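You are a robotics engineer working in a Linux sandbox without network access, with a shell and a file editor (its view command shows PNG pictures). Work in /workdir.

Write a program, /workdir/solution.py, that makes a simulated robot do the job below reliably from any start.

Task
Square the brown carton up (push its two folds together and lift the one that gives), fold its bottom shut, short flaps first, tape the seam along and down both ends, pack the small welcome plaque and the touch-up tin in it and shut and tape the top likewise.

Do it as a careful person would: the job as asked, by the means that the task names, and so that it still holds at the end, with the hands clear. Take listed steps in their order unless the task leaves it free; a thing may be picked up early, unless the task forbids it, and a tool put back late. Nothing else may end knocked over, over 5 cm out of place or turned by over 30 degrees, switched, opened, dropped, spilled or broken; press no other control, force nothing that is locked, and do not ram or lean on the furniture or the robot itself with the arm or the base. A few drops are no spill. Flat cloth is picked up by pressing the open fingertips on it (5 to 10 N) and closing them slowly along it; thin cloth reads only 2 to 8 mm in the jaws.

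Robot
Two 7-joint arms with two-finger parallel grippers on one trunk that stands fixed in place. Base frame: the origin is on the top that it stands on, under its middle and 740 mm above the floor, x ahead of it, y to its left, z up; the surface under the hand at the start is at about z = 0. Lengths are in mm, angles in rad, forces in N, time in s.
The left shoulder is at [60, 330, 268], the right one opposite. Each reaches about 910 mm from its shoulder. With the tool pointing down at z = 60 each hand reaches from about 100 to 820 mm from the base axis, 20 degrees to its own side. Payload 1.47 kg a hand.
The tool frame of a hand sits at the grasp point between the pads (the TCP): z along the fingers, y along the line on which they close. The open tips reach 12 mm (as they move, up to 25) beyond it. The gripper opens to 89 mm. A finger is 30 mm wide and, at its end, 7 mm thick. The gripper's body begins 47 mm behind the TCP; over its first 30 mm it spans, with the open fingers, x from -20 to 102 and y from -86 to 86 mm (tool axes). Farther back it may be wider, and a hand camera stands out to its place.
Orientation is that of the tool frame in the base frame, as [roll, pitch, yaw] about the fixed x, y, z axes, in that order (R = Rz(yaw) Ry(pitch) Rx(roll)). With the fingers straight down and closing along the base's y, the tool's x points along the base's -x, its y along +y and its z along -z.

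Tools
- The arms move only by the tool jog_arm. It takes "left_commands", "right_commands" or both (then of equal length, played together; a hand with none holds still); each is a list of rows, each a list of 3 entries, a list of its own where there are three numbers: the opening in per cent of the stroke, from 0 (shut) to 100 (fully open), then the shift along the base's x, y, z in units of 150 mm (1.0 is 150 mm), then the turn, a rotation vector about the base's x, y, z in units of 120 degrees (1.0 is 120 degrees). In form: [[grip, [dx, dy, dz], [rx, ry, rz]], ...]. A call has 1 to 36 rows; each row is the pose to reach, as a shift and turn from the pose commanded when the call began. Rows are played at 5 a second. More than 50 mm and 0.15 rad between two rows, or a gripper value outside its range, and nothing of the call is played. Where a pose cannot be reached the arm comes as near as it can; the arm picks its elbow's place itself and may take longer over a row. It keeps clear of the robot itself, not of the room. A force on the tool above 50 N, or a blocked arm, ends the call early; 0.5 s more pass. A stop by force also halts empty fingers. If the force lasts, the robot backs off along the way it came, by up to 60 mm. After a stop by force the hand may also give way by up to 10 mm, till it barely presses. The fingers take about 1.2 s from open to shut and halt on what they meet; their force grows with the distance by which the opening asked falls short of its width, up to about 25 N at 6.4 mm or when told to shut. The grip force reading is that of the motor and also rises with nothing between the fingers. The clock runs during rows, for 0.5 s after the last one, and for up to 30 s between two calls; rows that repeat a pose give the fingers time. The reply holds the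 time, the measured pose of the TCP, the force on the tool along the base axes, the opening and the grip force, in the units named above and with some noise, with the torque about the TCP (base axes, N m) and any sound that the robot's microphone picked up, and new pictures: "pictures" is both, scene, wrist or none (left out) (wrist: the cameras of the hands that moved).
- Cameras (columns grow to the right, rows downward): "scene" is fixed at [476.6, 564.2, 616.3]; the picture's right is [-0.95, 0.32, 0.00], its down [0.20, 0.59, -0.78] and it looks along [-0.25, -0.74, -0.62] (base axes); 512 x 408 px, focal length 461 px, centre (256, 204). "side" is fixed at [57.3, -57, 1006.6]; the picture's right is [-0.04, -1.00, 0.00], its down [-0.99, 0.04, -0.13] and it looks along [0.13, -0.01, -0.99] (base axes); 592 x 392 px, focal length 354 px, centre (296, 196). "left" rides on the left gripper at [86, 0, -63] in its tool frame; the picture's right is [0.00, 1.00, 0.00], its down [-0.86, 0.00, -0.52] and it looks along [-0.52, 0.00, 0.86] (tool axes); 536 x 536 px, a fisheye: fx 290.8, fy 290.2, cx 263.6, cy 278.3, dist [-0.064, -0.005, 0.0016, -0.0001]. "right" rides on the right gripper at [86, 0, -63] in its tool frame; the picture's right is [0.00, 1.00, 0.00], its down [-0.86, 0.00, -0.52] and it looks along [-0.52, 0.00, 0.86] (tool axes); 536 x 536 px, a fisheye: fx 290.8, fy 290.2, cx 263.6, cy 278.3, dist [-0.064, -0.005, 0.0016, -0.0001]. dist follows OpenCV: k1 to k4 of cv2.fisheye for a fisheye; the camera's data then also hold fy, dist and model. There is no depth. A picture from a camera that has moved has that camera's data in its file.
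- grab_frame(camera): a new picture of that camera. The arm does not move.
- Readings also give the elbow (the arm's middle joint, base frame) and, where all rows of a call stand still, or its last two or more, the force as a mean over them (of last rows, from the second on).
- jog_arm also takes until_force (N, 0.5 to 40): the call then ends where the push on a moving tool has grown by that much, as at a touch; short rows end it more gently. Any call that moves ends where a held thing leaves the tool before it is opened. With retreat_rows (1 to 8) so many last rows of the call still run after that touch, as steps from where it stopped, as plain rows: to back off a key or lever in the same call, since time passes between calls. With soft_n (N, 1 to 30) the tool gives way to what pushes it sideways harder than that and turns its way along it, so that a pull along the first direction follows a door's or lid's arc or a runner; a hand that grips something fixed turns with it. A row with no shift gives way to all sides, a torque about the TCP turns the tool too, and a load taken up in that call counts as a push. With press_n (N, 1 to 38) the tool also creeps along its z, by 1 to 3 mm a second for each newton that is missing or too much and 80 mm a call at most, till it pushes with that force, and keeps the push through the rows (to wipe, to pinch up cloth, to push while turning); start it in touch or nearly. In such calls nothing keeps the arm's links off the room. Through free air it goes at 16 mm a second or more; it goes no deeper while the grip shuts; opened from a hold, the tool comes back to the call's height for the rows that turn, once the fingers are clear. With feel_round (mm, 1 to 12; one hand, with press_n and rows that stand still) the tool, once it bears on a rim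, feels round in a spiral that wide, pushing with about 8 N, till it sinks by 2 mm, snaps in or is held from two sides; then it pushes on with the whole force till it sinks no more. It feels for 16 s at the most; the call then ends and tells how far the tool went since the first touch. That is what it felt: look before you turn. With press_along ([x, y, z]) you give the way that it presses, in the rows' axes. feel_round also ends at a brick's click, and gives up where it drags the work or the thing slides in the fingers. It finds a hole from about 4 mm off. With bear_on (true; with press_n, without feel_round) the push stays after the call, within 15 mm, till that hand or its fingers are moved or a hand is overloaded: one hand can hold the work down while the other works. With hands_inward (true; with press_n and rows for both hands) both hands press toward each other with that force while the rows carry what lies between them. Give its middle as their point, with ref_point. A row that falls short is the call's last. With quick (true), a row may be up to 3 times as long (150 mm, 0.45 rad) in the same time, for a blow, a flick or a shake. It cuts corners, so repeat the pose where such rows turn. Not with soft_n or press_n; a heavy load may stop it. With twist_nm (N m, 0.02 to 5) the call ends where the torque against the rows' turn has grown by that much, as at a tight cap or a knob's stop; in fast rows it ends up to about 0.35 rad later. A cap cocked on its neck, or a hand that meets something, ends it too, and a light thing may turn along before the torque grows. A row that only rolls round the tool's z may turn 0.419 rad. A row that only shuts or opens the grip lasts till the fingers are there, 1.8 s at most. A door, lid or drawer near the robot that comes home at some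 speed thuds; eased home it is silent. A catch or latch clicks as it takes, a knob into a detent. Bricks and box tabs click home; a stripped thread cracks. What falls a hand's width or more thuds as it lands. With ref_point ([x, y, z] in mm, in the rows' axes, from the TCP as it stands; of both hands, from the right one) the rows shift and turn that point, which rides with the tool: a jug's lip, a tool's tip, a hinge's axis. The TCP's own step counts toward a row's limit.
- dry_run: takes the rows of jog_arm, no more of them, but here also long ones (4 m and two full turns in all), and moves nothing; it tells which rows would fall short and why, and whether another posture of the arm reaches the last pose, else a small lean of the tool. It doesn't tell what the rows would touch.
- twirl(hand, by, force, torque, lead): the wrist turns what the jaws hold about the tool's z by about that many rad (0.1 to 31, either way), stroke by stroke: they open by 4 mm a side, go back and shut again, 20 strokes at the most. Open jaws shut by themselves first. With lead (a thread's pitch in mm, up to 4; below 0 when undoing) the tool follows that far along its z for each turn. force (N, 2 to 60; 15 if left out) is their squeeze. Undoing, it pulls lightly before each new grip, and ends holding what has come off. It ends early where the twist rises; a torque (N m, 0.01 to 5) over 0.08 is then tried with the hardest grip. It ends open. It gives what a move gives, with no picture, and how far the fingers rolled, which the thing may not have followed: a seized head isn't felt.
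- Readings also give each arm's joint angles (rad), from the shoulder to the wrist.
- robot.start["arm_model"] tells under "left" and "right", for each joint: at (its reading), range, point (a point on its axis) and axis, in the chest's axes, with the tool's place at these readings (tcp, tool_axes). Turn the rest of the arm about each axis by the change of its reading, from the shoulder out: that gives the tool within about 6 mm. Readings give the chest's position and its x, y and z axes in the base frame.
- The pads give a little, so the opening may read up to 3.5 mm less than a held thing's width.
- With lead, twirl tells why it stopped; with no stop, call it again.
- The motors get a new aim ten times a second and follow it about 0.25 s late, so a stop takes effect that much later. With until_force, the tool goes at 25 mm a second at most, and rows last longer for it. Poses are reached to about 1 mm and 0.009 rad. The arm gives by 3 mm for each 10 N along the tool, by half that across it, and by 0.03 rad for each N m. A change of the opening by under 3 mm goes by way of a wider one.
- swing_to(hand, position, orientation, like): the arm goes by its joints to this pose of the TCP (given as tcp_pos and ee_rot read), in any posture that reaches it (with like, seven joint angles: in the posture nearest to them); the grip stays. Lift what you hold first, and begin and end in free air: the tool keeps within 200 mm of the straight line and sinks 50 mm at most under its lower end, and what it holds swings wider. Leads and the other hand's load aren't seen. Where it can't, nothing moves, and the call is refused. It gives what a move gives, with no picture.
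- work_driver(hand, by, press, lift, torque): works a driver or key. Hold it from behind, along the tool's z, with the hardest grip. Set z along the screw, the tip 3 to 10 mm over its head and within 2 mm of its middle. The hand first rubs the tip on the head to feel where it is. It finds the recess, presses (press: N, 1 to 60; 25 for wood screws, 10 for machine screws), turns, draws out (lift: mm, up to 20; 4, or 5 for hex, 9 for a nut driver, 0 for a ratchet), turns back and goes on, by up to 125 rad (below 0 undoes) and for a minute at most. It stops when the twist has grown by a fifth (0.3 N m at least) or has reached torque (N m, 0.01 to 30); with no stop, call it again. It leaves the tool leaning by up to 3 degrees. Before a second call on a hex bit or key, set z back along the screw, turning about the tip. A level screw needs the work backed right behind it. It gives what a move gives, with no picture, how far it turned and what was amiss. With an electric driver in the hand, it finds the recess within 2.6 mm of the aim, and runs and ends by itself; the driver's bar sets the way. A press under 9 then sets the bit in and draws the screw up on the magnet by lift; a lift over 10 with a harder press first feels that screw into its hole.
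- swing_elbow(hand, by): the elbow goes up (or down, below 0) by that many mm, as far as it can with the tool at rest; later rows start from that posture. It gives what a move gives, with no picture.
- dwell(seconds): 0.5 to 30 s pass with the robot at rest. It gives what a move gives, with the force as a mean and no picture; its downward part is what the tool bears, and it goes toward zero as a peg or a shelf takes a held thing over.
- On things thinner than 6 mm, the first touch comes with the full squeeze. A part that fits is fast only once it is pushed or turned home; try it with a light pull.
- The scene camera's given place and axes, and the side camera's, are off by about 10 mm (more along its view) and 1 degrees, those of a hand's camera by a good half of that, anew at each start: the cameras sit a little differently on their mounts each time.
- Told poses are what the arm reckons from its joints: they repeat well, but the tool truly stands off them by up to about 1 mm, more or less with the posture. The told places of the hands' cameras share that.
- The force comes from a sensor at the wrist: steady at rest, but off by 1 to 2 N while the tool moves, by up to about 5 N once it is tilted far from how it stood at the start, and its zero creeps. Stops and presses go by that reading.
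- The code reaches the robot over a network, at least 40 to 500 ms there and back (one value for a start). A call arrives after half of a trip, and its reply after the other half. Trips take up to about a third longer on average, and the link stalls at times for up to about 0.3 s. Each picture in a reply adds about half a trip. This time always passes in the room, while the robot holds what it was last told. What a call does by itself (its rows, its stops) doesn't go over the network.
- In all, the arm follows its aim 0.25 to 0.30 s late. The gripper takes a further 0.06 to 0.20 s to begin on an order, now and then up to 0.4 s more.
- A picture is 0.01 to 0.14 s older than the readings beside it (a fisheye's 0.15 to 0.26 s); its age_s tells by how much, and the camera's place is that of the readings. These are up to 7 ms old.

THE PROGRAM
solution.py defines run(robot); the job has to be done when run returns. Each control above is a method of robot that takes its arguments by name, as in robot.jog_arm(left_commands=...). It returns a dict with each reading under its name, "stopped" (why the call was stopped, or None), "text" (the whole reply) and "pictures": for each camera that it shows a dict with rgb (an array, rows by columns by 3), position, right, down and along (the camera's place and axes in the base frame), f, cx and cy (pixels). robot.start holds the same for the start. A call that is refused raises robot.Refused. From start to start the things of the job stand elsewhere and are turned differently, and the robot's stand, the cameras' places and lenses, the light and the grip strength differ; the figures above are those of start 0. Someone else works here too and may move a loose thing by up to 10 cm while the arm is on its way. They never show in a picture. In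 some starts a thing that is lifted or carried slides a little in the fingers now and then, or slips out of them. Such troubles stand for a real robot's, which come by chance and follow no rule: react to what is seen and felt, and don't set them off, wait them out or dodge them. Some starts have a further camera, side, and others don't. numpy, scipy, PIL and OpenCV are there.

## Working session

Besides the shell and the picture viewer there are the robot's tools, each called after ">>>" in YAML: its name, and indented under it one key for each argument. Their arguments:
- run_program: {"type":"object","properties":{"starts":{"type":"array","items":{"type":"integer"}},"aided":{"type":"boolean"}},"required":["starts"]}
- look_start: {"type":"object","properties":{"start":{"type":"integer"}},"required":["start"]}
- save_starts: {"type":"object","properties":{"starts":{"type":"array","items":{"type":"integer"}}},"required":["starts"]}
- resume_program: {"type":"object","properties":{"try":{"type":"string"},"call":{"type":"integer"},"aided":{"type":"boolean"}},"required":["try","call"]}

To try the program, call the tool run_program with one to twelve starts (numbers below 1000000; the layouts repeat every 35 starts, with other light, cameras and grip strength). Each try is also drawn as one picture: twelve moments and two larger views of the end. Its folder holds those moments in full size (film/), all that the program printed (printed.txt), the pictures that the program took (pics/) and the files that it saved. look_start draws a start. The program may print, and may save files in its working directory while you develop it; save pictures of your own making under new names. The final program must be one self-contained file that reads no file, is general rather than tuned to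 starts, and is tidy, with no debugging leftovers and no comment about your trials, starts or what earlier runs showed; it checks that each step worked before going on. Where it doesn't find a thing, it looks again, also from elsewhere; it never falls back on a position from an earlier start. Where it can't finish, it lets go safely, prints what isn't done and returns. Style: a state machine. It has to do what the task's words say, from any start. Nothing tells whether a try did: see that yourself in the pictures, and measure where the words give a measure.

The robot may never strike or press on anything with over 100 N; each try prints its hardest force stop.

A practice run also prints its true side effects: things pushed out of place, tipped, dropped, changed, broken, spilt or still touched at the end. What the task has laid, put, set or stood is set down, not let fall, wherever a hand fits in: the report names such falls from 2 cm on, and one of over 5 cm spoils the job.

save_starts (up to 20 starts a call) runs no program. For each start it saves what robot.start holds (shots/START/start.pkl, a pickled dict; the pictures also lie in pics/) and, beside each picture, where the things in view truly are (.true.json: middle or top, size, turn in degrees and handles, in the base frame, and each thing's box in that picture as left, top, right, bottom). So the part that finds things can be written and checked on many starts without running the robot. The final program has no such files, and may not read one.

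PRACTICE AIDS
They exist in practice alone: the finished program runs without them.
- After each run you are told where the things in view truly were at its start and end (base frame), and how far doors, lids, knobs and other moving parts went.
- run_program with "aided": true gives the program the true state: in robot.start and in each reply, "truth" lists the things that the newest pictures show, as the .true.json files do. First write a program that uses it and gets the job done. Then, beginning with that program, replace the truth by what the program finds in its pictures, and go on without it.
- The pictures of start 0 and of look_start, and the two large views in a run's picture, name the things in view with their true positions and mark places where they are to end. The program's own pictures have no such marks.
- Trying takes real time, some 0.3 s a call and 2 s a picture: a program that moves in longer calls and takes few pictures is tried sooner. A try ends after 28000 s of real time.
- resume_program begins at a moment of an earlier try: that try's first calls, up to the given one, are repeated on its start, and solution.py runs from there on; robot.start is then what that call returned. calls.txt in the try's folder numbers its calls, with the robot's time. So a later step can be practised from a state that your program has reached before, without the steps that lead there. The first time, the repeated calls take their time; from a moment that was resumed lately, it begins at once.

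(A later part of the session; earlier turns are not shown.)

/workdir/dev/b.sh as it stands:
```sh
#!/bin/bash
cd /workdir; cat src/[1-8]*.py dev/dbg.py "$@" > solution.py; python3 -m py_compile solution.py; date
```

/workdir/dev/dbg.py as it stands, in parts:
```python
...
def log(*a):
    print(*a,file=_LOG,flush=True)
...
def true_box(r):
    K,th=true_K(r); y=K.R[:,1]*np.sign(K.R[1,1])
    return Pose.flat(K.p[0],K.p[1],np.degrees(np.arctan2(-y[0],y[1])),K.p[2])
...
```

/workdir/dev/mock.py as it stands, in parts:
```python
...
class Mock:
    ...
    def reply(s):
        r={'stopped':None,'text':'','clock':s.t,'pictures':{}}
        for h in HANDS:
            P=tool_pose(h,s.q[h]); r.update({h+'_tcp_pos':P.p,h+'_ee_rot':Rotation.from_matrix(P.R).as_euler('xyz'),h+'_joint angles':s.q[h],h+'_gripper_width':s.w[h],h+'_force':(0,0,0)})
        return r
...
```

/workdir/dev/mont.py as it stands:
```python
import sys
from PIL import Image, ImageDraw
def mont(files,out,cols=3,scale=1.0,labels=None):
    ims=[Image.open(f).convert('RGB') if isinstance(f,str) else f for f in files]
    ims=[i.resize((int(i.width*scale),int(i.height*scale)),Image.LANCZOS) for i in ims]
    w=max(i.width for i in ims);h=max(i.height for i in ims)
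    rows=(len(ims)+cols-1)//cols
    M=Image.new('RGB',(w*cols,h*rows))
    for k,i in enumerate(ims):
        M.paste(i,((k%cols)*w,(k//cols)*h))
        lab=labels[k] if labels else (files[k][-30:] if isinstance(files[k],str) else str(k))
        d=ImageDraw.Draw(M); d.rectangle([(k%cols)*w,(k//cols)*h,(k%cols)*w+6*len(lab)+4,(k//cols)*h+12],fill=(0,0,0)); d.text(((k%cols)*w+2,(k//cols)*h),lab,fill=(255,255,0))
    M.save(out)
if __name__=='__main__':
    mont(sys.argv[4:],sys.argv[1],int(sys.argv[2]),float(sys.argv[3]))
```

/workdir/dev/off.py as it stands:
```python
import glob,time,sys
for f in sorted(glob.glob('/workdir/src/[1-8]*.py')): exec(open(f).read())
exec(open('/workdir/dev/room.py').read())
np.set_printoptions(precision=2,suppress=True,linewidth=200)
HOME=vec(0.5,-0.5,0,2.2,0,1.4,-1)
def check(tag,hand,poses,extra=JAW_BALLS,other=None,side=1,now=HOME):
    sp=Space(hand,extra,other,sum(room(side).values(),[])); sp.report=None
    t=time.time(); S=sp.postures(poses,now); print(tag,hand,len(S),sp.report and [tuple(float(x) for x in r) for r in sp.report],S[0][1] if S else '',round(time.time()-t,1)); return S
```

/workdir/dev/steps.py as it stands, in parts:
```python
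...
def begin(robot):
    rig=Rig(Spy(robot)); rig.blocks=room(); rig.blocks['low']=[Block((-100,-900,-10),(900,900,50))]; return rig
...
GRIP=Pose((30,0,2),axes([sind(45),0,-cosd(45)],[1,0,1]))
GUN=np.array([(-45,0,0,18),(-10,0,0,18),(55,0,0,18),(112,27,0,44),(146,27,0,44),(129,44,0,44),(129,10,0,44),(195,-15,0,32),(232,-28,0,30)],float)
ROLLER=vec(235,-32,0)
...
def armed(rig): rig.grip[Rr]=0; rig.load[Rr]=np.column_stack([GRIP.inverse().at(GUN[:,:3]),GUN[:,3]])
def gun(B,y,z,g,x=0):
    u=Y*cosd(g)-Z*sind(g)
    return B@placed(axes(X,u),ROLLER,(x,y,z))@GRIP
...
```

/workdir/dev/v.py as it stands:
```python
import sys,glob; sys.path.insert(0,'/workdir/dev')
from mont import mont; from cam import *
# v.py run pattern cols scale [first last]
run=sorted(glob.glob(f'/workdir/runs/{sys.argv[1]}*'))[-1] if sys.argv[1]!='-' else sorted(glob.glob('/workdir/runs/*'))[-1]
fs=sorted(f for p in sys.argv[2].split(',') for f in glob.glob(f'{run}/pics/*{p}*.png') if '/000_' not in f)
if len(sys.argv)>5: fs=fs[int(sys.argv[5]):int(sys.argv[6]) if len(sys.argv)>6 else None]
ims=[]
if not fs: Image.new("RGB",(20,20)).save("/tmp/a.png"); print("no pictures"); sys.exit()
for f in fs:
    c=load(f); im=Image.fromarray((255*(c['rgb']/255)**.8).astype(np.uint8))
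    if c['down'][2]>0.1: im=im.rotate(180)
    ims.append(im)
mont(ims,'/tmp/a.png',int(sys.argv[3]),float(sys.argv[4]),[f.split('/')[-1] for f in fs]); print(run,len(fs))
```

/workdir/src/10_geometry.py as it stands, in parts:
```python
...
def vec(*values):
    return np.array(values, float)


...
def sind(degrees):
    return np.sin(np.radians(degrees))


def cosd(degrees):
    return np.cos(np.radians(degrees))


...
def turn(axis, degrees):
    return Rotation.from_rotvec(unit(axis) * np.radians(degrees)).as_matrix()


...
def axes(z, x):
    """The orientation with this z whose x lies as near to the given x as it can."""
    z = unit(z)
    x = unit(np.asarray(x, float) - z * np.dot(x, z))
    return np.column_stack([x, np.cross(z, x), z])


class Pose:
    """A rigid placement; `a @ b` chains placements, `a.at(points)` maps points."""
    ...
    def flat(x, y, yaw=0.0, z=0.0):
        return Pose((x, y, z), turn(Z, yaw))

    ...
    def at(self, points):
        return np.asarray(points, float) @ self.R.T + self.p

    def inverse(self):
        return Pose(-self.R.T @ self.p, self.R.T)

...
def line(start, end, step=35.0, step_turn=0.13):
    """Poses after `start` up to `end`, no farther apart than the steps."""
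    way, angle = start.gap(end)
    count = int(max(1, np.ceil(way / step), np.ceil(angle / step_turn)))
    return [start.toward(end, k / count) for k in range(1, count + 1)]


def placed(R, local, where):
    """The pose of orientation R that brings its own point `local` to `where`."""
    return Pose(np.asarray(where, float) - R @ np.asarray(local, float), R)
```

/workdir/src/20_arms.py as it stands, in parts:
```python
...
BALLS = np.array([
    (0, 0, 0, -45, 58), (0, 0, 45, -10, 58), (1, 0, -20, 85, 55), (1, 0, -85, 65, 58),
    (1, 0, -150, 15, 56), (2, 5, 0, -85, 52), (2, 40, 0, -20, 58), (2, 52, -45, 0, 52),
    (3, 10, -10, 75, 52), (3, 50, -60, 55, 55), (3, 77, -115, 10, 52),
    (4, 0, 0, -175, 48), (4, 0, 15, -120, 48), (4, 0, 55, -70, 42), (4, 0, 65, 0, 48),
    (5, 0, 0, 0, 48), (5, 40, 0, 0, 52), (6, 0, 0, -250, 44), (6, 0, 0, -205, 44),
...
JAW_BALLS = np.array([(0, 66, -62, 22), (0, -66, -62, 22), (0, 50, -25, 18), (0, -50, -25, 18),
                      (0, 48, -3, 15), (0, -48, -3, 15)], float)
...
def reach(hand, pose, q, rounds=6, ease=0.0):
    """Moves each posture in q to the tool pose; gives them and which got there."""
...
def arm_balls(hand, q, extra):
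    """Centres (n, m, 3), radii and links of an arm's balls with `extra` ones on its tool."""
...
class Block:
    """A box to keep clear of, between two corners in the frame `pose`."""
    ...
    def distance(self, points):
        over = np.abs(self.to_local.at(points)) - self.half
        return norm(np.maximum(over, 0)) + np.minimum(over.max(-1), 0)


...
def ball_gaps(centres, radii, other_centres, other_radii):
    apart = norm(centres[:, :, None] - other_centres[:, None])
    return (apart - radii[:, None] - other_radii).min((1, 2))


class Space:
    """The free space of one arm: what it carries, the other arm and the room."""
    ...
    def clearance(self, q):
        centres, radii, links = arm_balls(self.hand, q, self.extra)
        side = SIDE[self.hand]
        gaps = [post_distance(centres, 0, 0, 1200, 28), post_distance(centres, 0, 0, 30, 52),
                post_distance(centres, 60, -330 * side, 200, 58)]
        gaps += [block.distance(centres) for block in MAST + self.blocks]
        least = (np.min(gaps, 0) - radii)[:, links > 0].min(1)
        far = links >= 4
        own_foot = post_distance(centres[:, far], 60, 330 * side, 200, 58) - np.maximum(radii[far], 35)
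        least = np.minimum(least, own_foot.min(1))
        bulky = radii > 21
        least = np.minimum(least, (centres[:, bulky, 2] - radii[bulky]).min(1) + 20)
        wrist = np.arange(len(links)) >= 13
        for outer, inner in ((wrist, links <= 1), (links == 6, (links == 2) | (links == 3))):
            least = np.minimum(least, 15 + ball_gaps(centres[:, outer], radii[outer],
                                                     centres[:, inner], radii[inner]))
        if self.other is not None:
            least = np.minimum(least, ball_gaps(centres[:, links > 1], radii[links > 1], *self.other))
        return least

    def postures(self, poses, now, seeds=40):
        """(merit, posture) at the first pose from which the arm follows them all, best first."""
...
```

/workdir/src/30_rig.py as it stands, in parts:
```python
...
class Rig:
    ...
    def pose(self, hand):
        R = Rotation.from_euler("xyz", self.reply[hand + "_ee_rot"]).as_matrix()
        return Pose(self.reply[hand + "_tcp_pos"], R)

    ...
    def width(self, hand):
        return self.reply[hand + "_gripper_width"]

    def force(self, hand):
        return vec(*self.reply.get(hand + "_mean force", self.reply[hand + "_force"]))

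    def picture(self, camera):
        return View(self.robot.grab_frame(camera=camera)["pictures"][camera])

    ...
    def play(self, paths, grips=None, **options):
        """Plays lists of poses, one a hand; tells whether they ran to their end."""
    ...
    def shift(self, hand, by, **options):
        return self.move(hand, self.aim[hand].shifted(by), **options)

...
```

View /tmp/a.png

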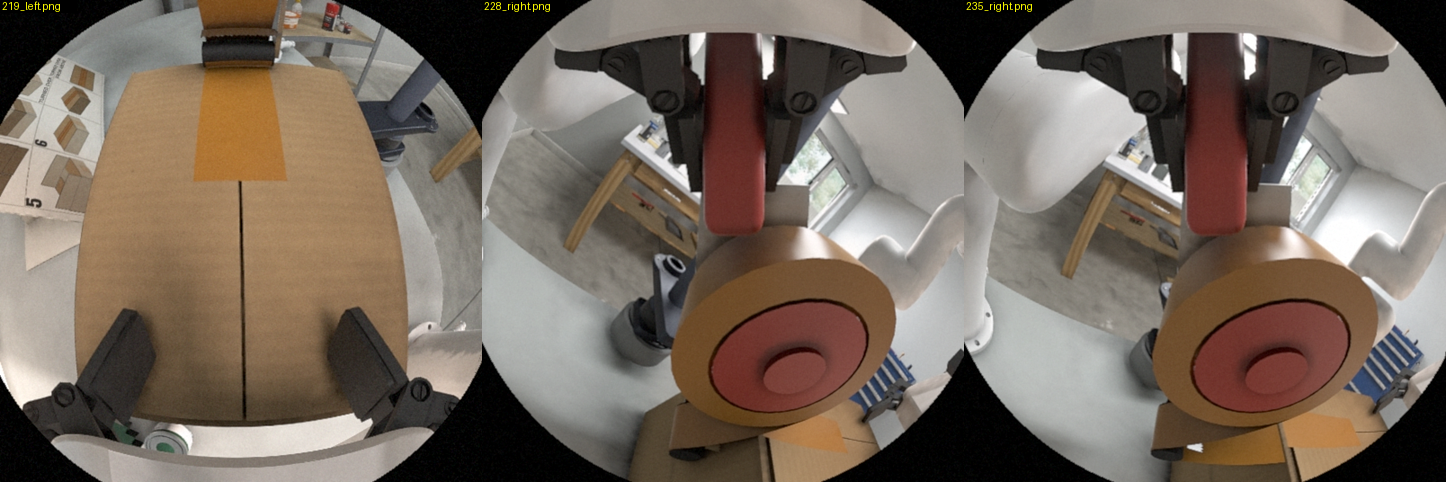

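```bash
cd /workdir && cat > dev/room.py <<'E'
def room(side=1):
    lean=lambda x:Pose((x,0,0),turn(Y,29.5))
    F=Pose() if side>0 else Pose.flat(295,0,180)
    return {'room':[Block((455,-900,375),(900,10,620),F),Block((465,-900,920),(900,150,1200),F),Block((700,-900,0),(900,900,1200),F),Block((-900,-900,0),(900,-700 if side>0 else -760,1200),F)],
     'leaflet':[Block((0,-480,0),(200,y,305),F@lean(x)) for x,y in ((348,75),(440,190))]}
E
python3 - <<'E'
s=open('/workdir/src/20_arms.py').read()
old=s[s.index("        wrist = np.arange(len(links)) >= 13"):s.index("        if self.other is not None:")]
new='''        number = np.arange(len(links))
        for outer, inner, slack in ((number >= 13, links <= 1, 15), (number >= len(BALLS), links <= 3, 0),
                                    (links == 6, links <= 3, 15)):
            least = np.minimum(least, slack + ball_gaps(centres[:, outer], radii[outer],
                                                        centres[:, inner], radii[inner]))
'''
open('/workdir/src/20_arms.py','w').write(s.replace(old,new))
E
cat > /tmp/t.py <<'E'
exec(open('/workdir/dev/off.py').read()); exec(open('/workdir/dev/steps.py').read())
import itertools
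ex=np.vstack([JAW_BALLS*vec(1,.5,1,1),np.column_stack([GRIP.inverse().at(GUN[:,:3]),GUN[:,3]])])
blocks=sum(room().values(),[])
def best(hand,poses,extra,other=None):
    sp=Space(hand,extra,other,blocks); sp.report=None; S=sp.postures(poses,HOME,24); return S,(sp.report[0] if sp.report else (-1,-99,9))
def follow(hand,q,poses):
    Q=[q]
    for a,b in zip(poses,poses[1:]):
        for p in line(a,b,25,.12): q=reach(hand,p,q)[0][0]
        Q.append(q)
    return Q
def H(B,y,psi,t,cam=1,z=52):
    l=vec(-sind(psi),cosd(psi),0); return B@placed(axes(-l*sind(t)-Z*cosd(t),-cam*l),(-15*cam,0,12),(0,y,z))
for bx,by,a in ((250,90,20),(250,130,20),(270,150,30),(280,170,40),(300,180,45),(320,190,55),(340,200,65)):
  out=[]
  for zc in (137,52.5):
    B=Pose.flat(bx,by,-a,zc)
    cs=B.at([(x,y,0) for x in np.linspace(-89,89,5) for y in np.linspace(-124,124,9)]); cs[:,2]=3
    lf=min(b.distance(cs).min() for b in room()['leaflet'])
    P=[gun(B,*k) for k in ((160,-8,105),(136,-8,105),(136,60,103),(85,65,95),(0,65,65),(-130,65,48),(-136,-8,48),(-200,40,70))]
    S,r=best(Rr,P,ex); s=f'{bx},{by},{a},z{zc} leaf {lf:.0f} ymax {cs[:,1].max():.0f} gun {r[0]:.2f} {r[1]:.0f}'
    if S:
        Q=follow(Rr,S[0][1],P); c,rad,_=arm_balls(Rr,np.array(Q[1:4]),ex); other=(c.reshape(1,-1,3),np.tile(rad,3)); R=[]
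        for y,psi,t,cam in itertools.product((10,-30),(0,40,140,180),(15,30,45,60),(1,-1)):
            if cam<0 and t>30: continue
            _,r=best(L,[H(B,y,psi,t,cam)],JAW_BALLS,other); R.append((min(r[0]*120,r[1]),y,psi,t,cam,float(r[0]),float(r[1])))
        s+=' '+str([x[1:] for x in sorted(R)[::-1][:3]])
    print(s,flush=True)
E
python3 /tmp/t.py
```

```text
250,90,20,z137 leaf 14 ymax 237 gun -1.00 -99
250,90,20,z52.5 leaf 14 ymax 237 gun -1.00 -99
250,130,20,z137 leaf 25 ymax 277 gun -1.00 -99
250,130,20,z52.5 leaf 25 ymax 277 gun -1.00 -99
270,150,30,z137 leaf 17 ymax 302 gun -1.00 -99
270,150,30,z52.5 leaf 17 ymax 302 gun -1.00 -99
280,170,40,z137 leaf 22 ymax 322 gun -1.00 -99
280,170,40,z52.5 leaf 22 ymax 322 gun -1.00 -99
300,180,45,z137 leaf 12 ymax 331 gun -1.00 -99
300,180,45,z52.5 leaf 12 ymax 331 gun -1.00 -99
320,190,55,z137 leaf -5 ymax 334 gun -1.00 -99
320,190,55,z52.5 leaf -5 ymax 334 gun -1.00 -99
340,200,65,z137 leaf -18 ymax 333 gun -1.00 -99
340,200,65,z52.5 leaf -18 ymax 333 gun -1.00 -99
```

```bash
cd /workdir && python3 - <<'E'
s=open('/tmp/t.py').read()
s=s[:s.index('for bx,by,a in')]
open('/workdir/dev/srch.py','w').write(s)
open('/tmp/t.py','w').write("exec(open('/workdir/dev/srch.py').read())\n"+'''
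for tau,u0 in ((45,30),(55,15)):
 GRIP=Pose((u0,0,2),axes([sind(tau),0,-cosd(tau)],[1,0,1]))
 ex=np.vstack([JAW_BALLS*vec(1,.5,1,1),np.column_stack([GRIP.inverse().at(GUN[:,:3]),GUN[:,3]])])
 for bx,by,a in itertools.product((185,215,240),(-50,0,50),(0,10,20)):
  s=f'{tau} {bx},{by},{a}'; ok=True
  for zc in (137,52.5):
    B=Pose.flat(bx,by,-a,zc)
    P=[gun(B,*k) for k in ((155,-8,100),(136,-8,100),(136,60,98),(85,65,90),(0,65,75),(-130,65,55),(-136,20,48),(-136,-8,48),(-190,60,75))]
    S,r=best(Rr,P,ex); s+=f' | {r[0]:.2f} {r[1]:.0f} {r[2]:.2f}'
    if not S: ok=False; break
  if ok: print(s,flush=True)
''')
E
python3 /tmp/t.py
```

```text
45 185,-50,0 | 0.71 34 0.14 | 0.57 33 0.14
45 185,0,0 | 0.64 36 0.29 | 0.52 37 0.16
45 185,0,10 | 0.47 19 0.21 | 0.33 11 0.15
45 215,-50,0 | 0.63 14 0.18 | 0.66 15 0.13
45 215,0,10 | 0.51 0 0.36 | 0.40 2 0.17
55 185,-50,0 | 0.71 55 0.17 | 0.53 34 0.12
55 185,0,10 | 0.48 39 0.33 | 0.30 5 0.16
55 215,-50,0 | 0.78 28 0.20 | 0.61 37 0.13
55 215,-50,10 | 0.43 10 0.20 | 0.45 18 0.14
55 240,-50,0 | 0.55 26 0.32 | 0.68 23 0.15
```

```bash
cd /workdir && cat > /tmp/t.py <<'E'
exec(open('/workdir/dev/srch.py').read())
for tau,u0 in ((48,27),):
 GRIP=Pose((u0,0,2),axes([sind(tau),0,-cosd(tau)],[1,0,1]))
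 ex=np.vstack([JAW_BALLS*vec(1,.5,1,1),np.column_stack([GRIP.inverse().at(GUN[:,:3]),GUN[:,3]])])
 for bx,by,a in ((190,-70,0),(190,-30,0),(190,0,0),(205,-30,3),(205,-60,0),(190,-30,-6),(190,-70,-8)):
  for zc in (137,52.5):
    B=Pose.flat(bx,by,-a,zc)
    P=[gun(B,*k) for k in ((155,-8,100),(136,-8,100),(136,60,98),(85,65,95),(0,65,75),(-130,65,55),(-136,20,48),(-136,-8,48),(-190,60,75))]
    S,r=best(Rr,P,ex); s=f'{bx},{by},{a},z{zc} gun {r[0]:.2f} {r[1]:.0f} {r[2]:.2f}'
    if S:
        Q=follow(Rr,S[0][1],P); c,rad,_=arm_balls(Rr,np.array(Q[1:4]),ex); other=(c.reshape(1,-1,3),np.tile(rad,3)); R=[]
        for y,psi,t,cam in itertools.product((20,-10,-40),(-40,0,25,45),(15,30,45,60),(1,-1)):
            if cam<0 and t>30: continue
            _,r=best(L,[H(B,y,psi,t,cam)],JAW_BALLS,other); R.append((min(r[0]*120,r[1]),y,psi,t,cam,float(r[0]),float(r[1])))
        s+=' '+str([x[1:] for x in sorted(R)[::-1][:3]])
    print(s,flush=True)
E
python3 /tmp/t.py
```

```text
190,-70,0,z137 gun 0.76 31 0.11 [(-10, 45, 30, 1, 0.56, 9.0), (-10, -40, 15, 1, 0.36, 7.0), (20, 45, 15, 1, 0.74, 4.0)]
190,-70,0,z52.5 gun 0.60 35 0.13 [(-40, -40, 15, 1, 0.46, 35.0), (-40, 0, 15, 1, 0.77, 26.0), (-10, 45, 15, -1, 0.47, 25.0)]
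190,-30,0,z137 gun 0.70 32 0.16 [(-10, 45, 15, 1, 0.71, 12.0), (-10, 45, 15, -1, 0.3, 12.0), (-40, 25, 30, 1, 0.57, 12.0)]
190,-30,0,z52.5 gun 0.55 37 0.13 [(-10, 25, 15, 1, 0.31, 24.0), (-40, 45, 15, -1, 0.4, 24.0), (-40, 25, 15, 1, 0.55, 23.0)]
190,0,0,z137 gun 0.45 35 0.41 [(-40, 45, 30, 1, 0.48, 21.0), (-10, 45, 15, -1, 0.4, 19.0), (-40, 45, 45, 1, 0.3, 18.0)]
190,0,0,z52.5 gun 0.52 37 0.15 [(-10, 45, 15, -1, 0.7, 21.0), (-40, 45, 30, -1, 0.69, 21.0), (-10, 45, 15, 1, 0.52, 18.0)]
205,-30,3,z137 gun 0.68 18 0.18 [(-40, 45, 45, 1, 0.39, 18.0), (-10, 45, 15, 1, 0.72, 17.0), (-10, 45, 15, -1, 0.35, 14.0)]
205,-30,3,z52.5 gun 0.53 26 0.13 [(-40, 45, 30, -1, 0.73, 23.0), (-10, 45, 15, -1, 0.76, 20.0), (-10, 45, 15, 1, 0.61, 16.0)]
205,-60,0,z137 gun 0.77 24 0.13 [(-40, 25, 30, 1, 0.68, 12.0), (-10, 45, 30, 1, 0.54, 9.0), (-40, 25, 30, -1, 0.65, 9.0)]
205,-60,0,z52.5 gun 0.63 31 0.12 [(-40, -40, 15, 1, 0.44, 19.0), (-40, 0, 15, 1, 0.67, 18.0), (-40, 25, 15, 1, 0.57, 14.0)]
190,-30,-6,z137 gun 0.82 13 0.17 [(-10, 45, 30, 1, 0.5, 9.0), (-10, 45, 15, -1, 0.2, 7.0), (-40, 25, 30, -1, 0.55, 6.0)]
190,-30,-6,z52.5 gun 0.66 13 0.14 [(-40, -40, 15, -1, 0.48, 20.0), (-10, 25, 15, 1, 0.45, 18.0), (-40, -40, 15, 1, 0.5, 18.0)]
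190,-70,-8,z137 gun 0.82 1 0.12 [(-10, -40, 15, 1, 0.36, 2.0), (20, 45, 15, 1, 0.76, -2.0), (20, 45, 15, -1, 0.62, -2.0)]
190,-70,-8,z52.5 gun 0.73 1 0.15 [(-40, -40, 15, 1, 0.48, 27.0), (-40, 0, 15, 1, 0.76, 20.0), (-10, 45, 15, 1, 0.23, 17.0)]
```

```bash
cd /workdir && cat > dev/e3.py <<'E'
def run(robot):
    rig=begin(robot); del rig.blocks['low']; B=true_box(rig.reply); armed(rig); rig.grip[L]=100
    def rl(tag=''): log('roller',tag,(B.inverse()@rig.pose(Rr)@GRIP.inverse()).at(ROLLER).round(1),(rig.force(Rr)@B.R+3.6*Z).round(1),(vec(*rig.reply['right_wrist_torque'])@B.R).round(2),rig.width(Rr),[l for l in rig.reply['text'].split('\n') if 'heard' in l])
    def go(y,z,x=0,g=55,step=5,**kw): rig.play({Rr:line(rig.aim[Rr],gun(B,y,z,g,x),step)},**kw); rl(f'{y},{z},{g}')
    go(-88,115,step=10); rig.shift(L,-10*Z,step=2)
    go(-70,70,8,step=25); go(-70,61,8); go(-120,61,8,g=48); rig.picture('left')
    go(-127,56,8,g=48); go(-130,45,8,g=48)
    for y in (-127,-124,-121,-118):
        go(y,35,8,g=48)
        if (rig.force(Rr)@B.R)[1]<-6.5: break
    go(y,-8,8,g=48); rig.picture('right')
    go(-137,-8,8,g=48); go(-142,-4,8,g=60); go(-146,-4,8,g=72); go(-160,5,8,g=80); go(-180,20,8,g=80); go(-200,40,8,g=80,step=10); go(-210,70,8,g=80,step=10)
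    rig.picture('right')
E
dev/b.sh dev/room.py dev/steps.py dev/e3.py
```

```text
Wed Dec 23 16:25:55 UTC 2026
```

>>> resume_program:
  try: "030_start5"
  call: 155
  aided: true

```text
start 5: the program ran to its end; ended at 377 s after 22 calls; force stops 0; side effects: carton back bottom is still touched; carton front bottom is still touched; tape gun is still touched; picture: runs/034_start5/film.png
truly, at the start (base frame, mm): brown carton middle [148.0, -137.0, 2.0], turned -90.0 degrees; small welcome plaque middle [69.0, 184.0, 10.0], turned -168.0 degrees; brown carton inside top [103.0, -137.0, 89.0], turned -90.0 degrees; touch-up tin middle [134.0, 91.0, 23.0], turned 104.0 degrees; carton leaflet middle [488.0, -222.0, 133.0], turned -90.0 degrees; brown carton back top flap middle [242.0, -307.0, 12.0], turned to 0.0 degrees (shut 90.0, open 0.0); brown carton left top flap middle [238.0, -102.0, 9.0], turned to 0.0 degrees (shut 90.0, open 0.0); brown carton front top flap middle [242.0, -137.0, 2.0], turned to 0.0 degrees (shut 90.0, open 0.0); red tape gun middle [168.0, -582.0, 29.0], turned 0.0 degrees; brown carton back wall middle [148.0, -307.0, 12.0], turned to 178.0 degrees (shut 90.0, open 0.0); brown carton left wall middle [148.0, -102.0, 9.0], turned to 2.0 degrees (shut 90.0, open 0.0)
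truly, at the end (base frame, mm): brown carton middle [173.0, 122.0, 136.0], turned -109.0 degrees; small welcome plaque middle [558.0, 256.0, 10.0], turned 180.0 degrees; brown carton inside top [254.0, 93.0, 181.0], turned -109.0 degrees; touch-up tin middle [410.0, 275.0, 23.0], turned 45.0 degrees; brown carton left bottom flap middle [281.0, 167.0, 181.0], turned to 92.3 degrees (shut 90.0, open 0.0); brown carton left wall middle [295.0, 208.0, 136.0], turned to 89.8 degrees (shut 90.0, open 0.0); red tape gun middle [195.0, -90.0, 365.0], turned 68.0 degrees; brown carton back bottom flap middle [296.0, 78.0, 187.0], turned to 90.4 degrees (shut 90.0, open 0.0); brown carton front bottom flap middle [213.0, 108.0, 187.0], turned to 90.4 degrees (shut 90.0, open 0.0); brown carton back wall middle [336.0, 64.0, 136.0], turned to 90.2 degrees (shut 90.0, open 0.0); brown carton right bottom flap middle [228.0, 19.0, 181.0], turned to 92.3 degrees (shut 90.0, open 0.0); brown carton front top flap middle [172.0, 122.0, 43.0], turned to -0.6 degrees (shut 90.0, open 0.0); brown carton right wall middle [214.0, -22.0, 136.0], turned to 89.8 degrees (shut 90.0, open 0.0); brown carton right top flap middle [214.0, -22.0, 47.0], turned to 0.0 degrees (shut 90.0, open 0.0)
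truly, parts that move: brown carton back top flap turns from 90 (shut) to 0 (open) degrees: 0 at the start, 0 to 0 on the way, 0 at the end; brown carton left top flap turns from 90 (shut) to 0 (open) degrees: 0 at the start, 0 to 0 on the way, 0 at the end; brown carton front top flap turns from 90 (shut) to 0 (open) degrees: 0 at the start, -0.6 to 0.5 on the way, -0.6 at the end; brown carton back wall turns from 90 (shut) to 0 (open) degrees: 178 at the start, 90.2 to 178 on the way, 90.2 at the end; brown carton left wall turns from 90 (shut) to 0 (open) degrees: 2 at the start, 2 to 89.8 on the way, 89.8 at the end; brown carton left bottom flap turns from 90 (shut) to 0 (open) degrees: 90.8 at the start, 90.8 to 92.3 on the way, 92.3 at the end; brown carton front bottom flap turns from 90 (shut) to 0 (open) degrees: 89.4 at the start, 88.9 to 90.4 on the way, 90.4 at the end; brown carton back bottom flap turns from 90 (shut) to 0 (open) degrees: 89.4 at the start, 88.7 to 90.4 on the way, 90.4 at the end
```

```bash
cd /workdir && python3 dev/l.py | grep "^roller\|leant" | cut -c1-300; python3 dev/v.py - scene,right,left 3 0.9
```

```text
roller -88,115,55 [ -0.8 -89.4 113.7] [ 0. 0. -0.2] [-0.28 -0.04 0. ] 22.1 ['heard: snap']
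roller -70,70,55 [ 8.3 -70.7 69.4] [-0.1 0.4 0.1] [-0.32 -0.09 0.03] 22.1 []
roller -70,61,55 [ 8.9 -67.6 64.7] [-0.9 -0.7 7.1] [ 0.21 -0.13 0. ] 22.1 ['heard: rip']
roller -120,61,48 [ 9.4 -117.4 64.2] [-0.5 0. 6.2] [ 0.44 -0.13 -0.01] 22.1 ['heard: rip, rip']
roller -127,56,48 [ 9.7 -128.4 57.8] [-0.3 -3.8 9.6] [-0.09 -0.18 0.02] 22.1 []
roller -130,45,48 [ 10.1 -129.2 56.9] [ -2.2 -14.3 28.2] [0.57 0.03 0.1 ] 22.1 []
roller -127,35,48 [ 7.7 -130.6 32.4] [-0.2 -1.3 -0.2] [-0.5 -0.02 0.01] 22.1 ['heard: rip']
roller -124,35,48 [ 8.9 -129.3 32.2] [-0.5 -3.3 0.5] [-0.92 -0.07 0.05] 22.1 []
roller -121,35,48 [ 9.1 -127.8 31.6] [-0.1 -5.6 0.4] [-1.25 -0.11 -0.01] 22.1 ['heard: rip']
roller -118,35,48 [ 9. -126.9 30.7] [-0.3 -6.7 0.6] [-1.44 -0.06 0.04] 22.4 []
roller -118,-8,48 [ 7.8 -121.8 -9.4] [-0.3 -4.8 1.9] [-0.84 0.06 0.24] 22.1 ['heard: snap']
roller -137,-8,48 [ 9. -137.5 -8.5] [-0.7 -0. 0.1] [-0.3 -0.12 -0.05] 22.1 []
roller -142,-4,60 [ 9. -142.3 -4.4] [-0. 0.3 -0.1] [-0.26 -0.04 0.03] 22.1 []
roller -146,-4,72 [ 8.2 -146.6 -3.6] [-0.4 0.1 0.1] [-0.23 -0.1 0.02] 22.1 []
roller -160,5,80 [ 7.7 -160.2 5.2] [ 0. 0.2 -0.3] [-0.18 -0.04 0.03] 22.1 []
roller -180,20,80 [ 8.3 -180.9 20.2] [-0.3 0.4 0.1] [-0.18 -0.08 0.05] 22.1 []
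roller -200,40,80 [ 8. -201. 40.2] [-0.3 0.2 -0.4] [-0.15 -0.04 0.02] 22.1 []
roller -210,70,80 [ 8.3 -210.3 70. ] [-0.4 0.1 0.4] [-0.15 -0.14 0.01] 22.1 []
/workdir/runs/034_start5 3
```

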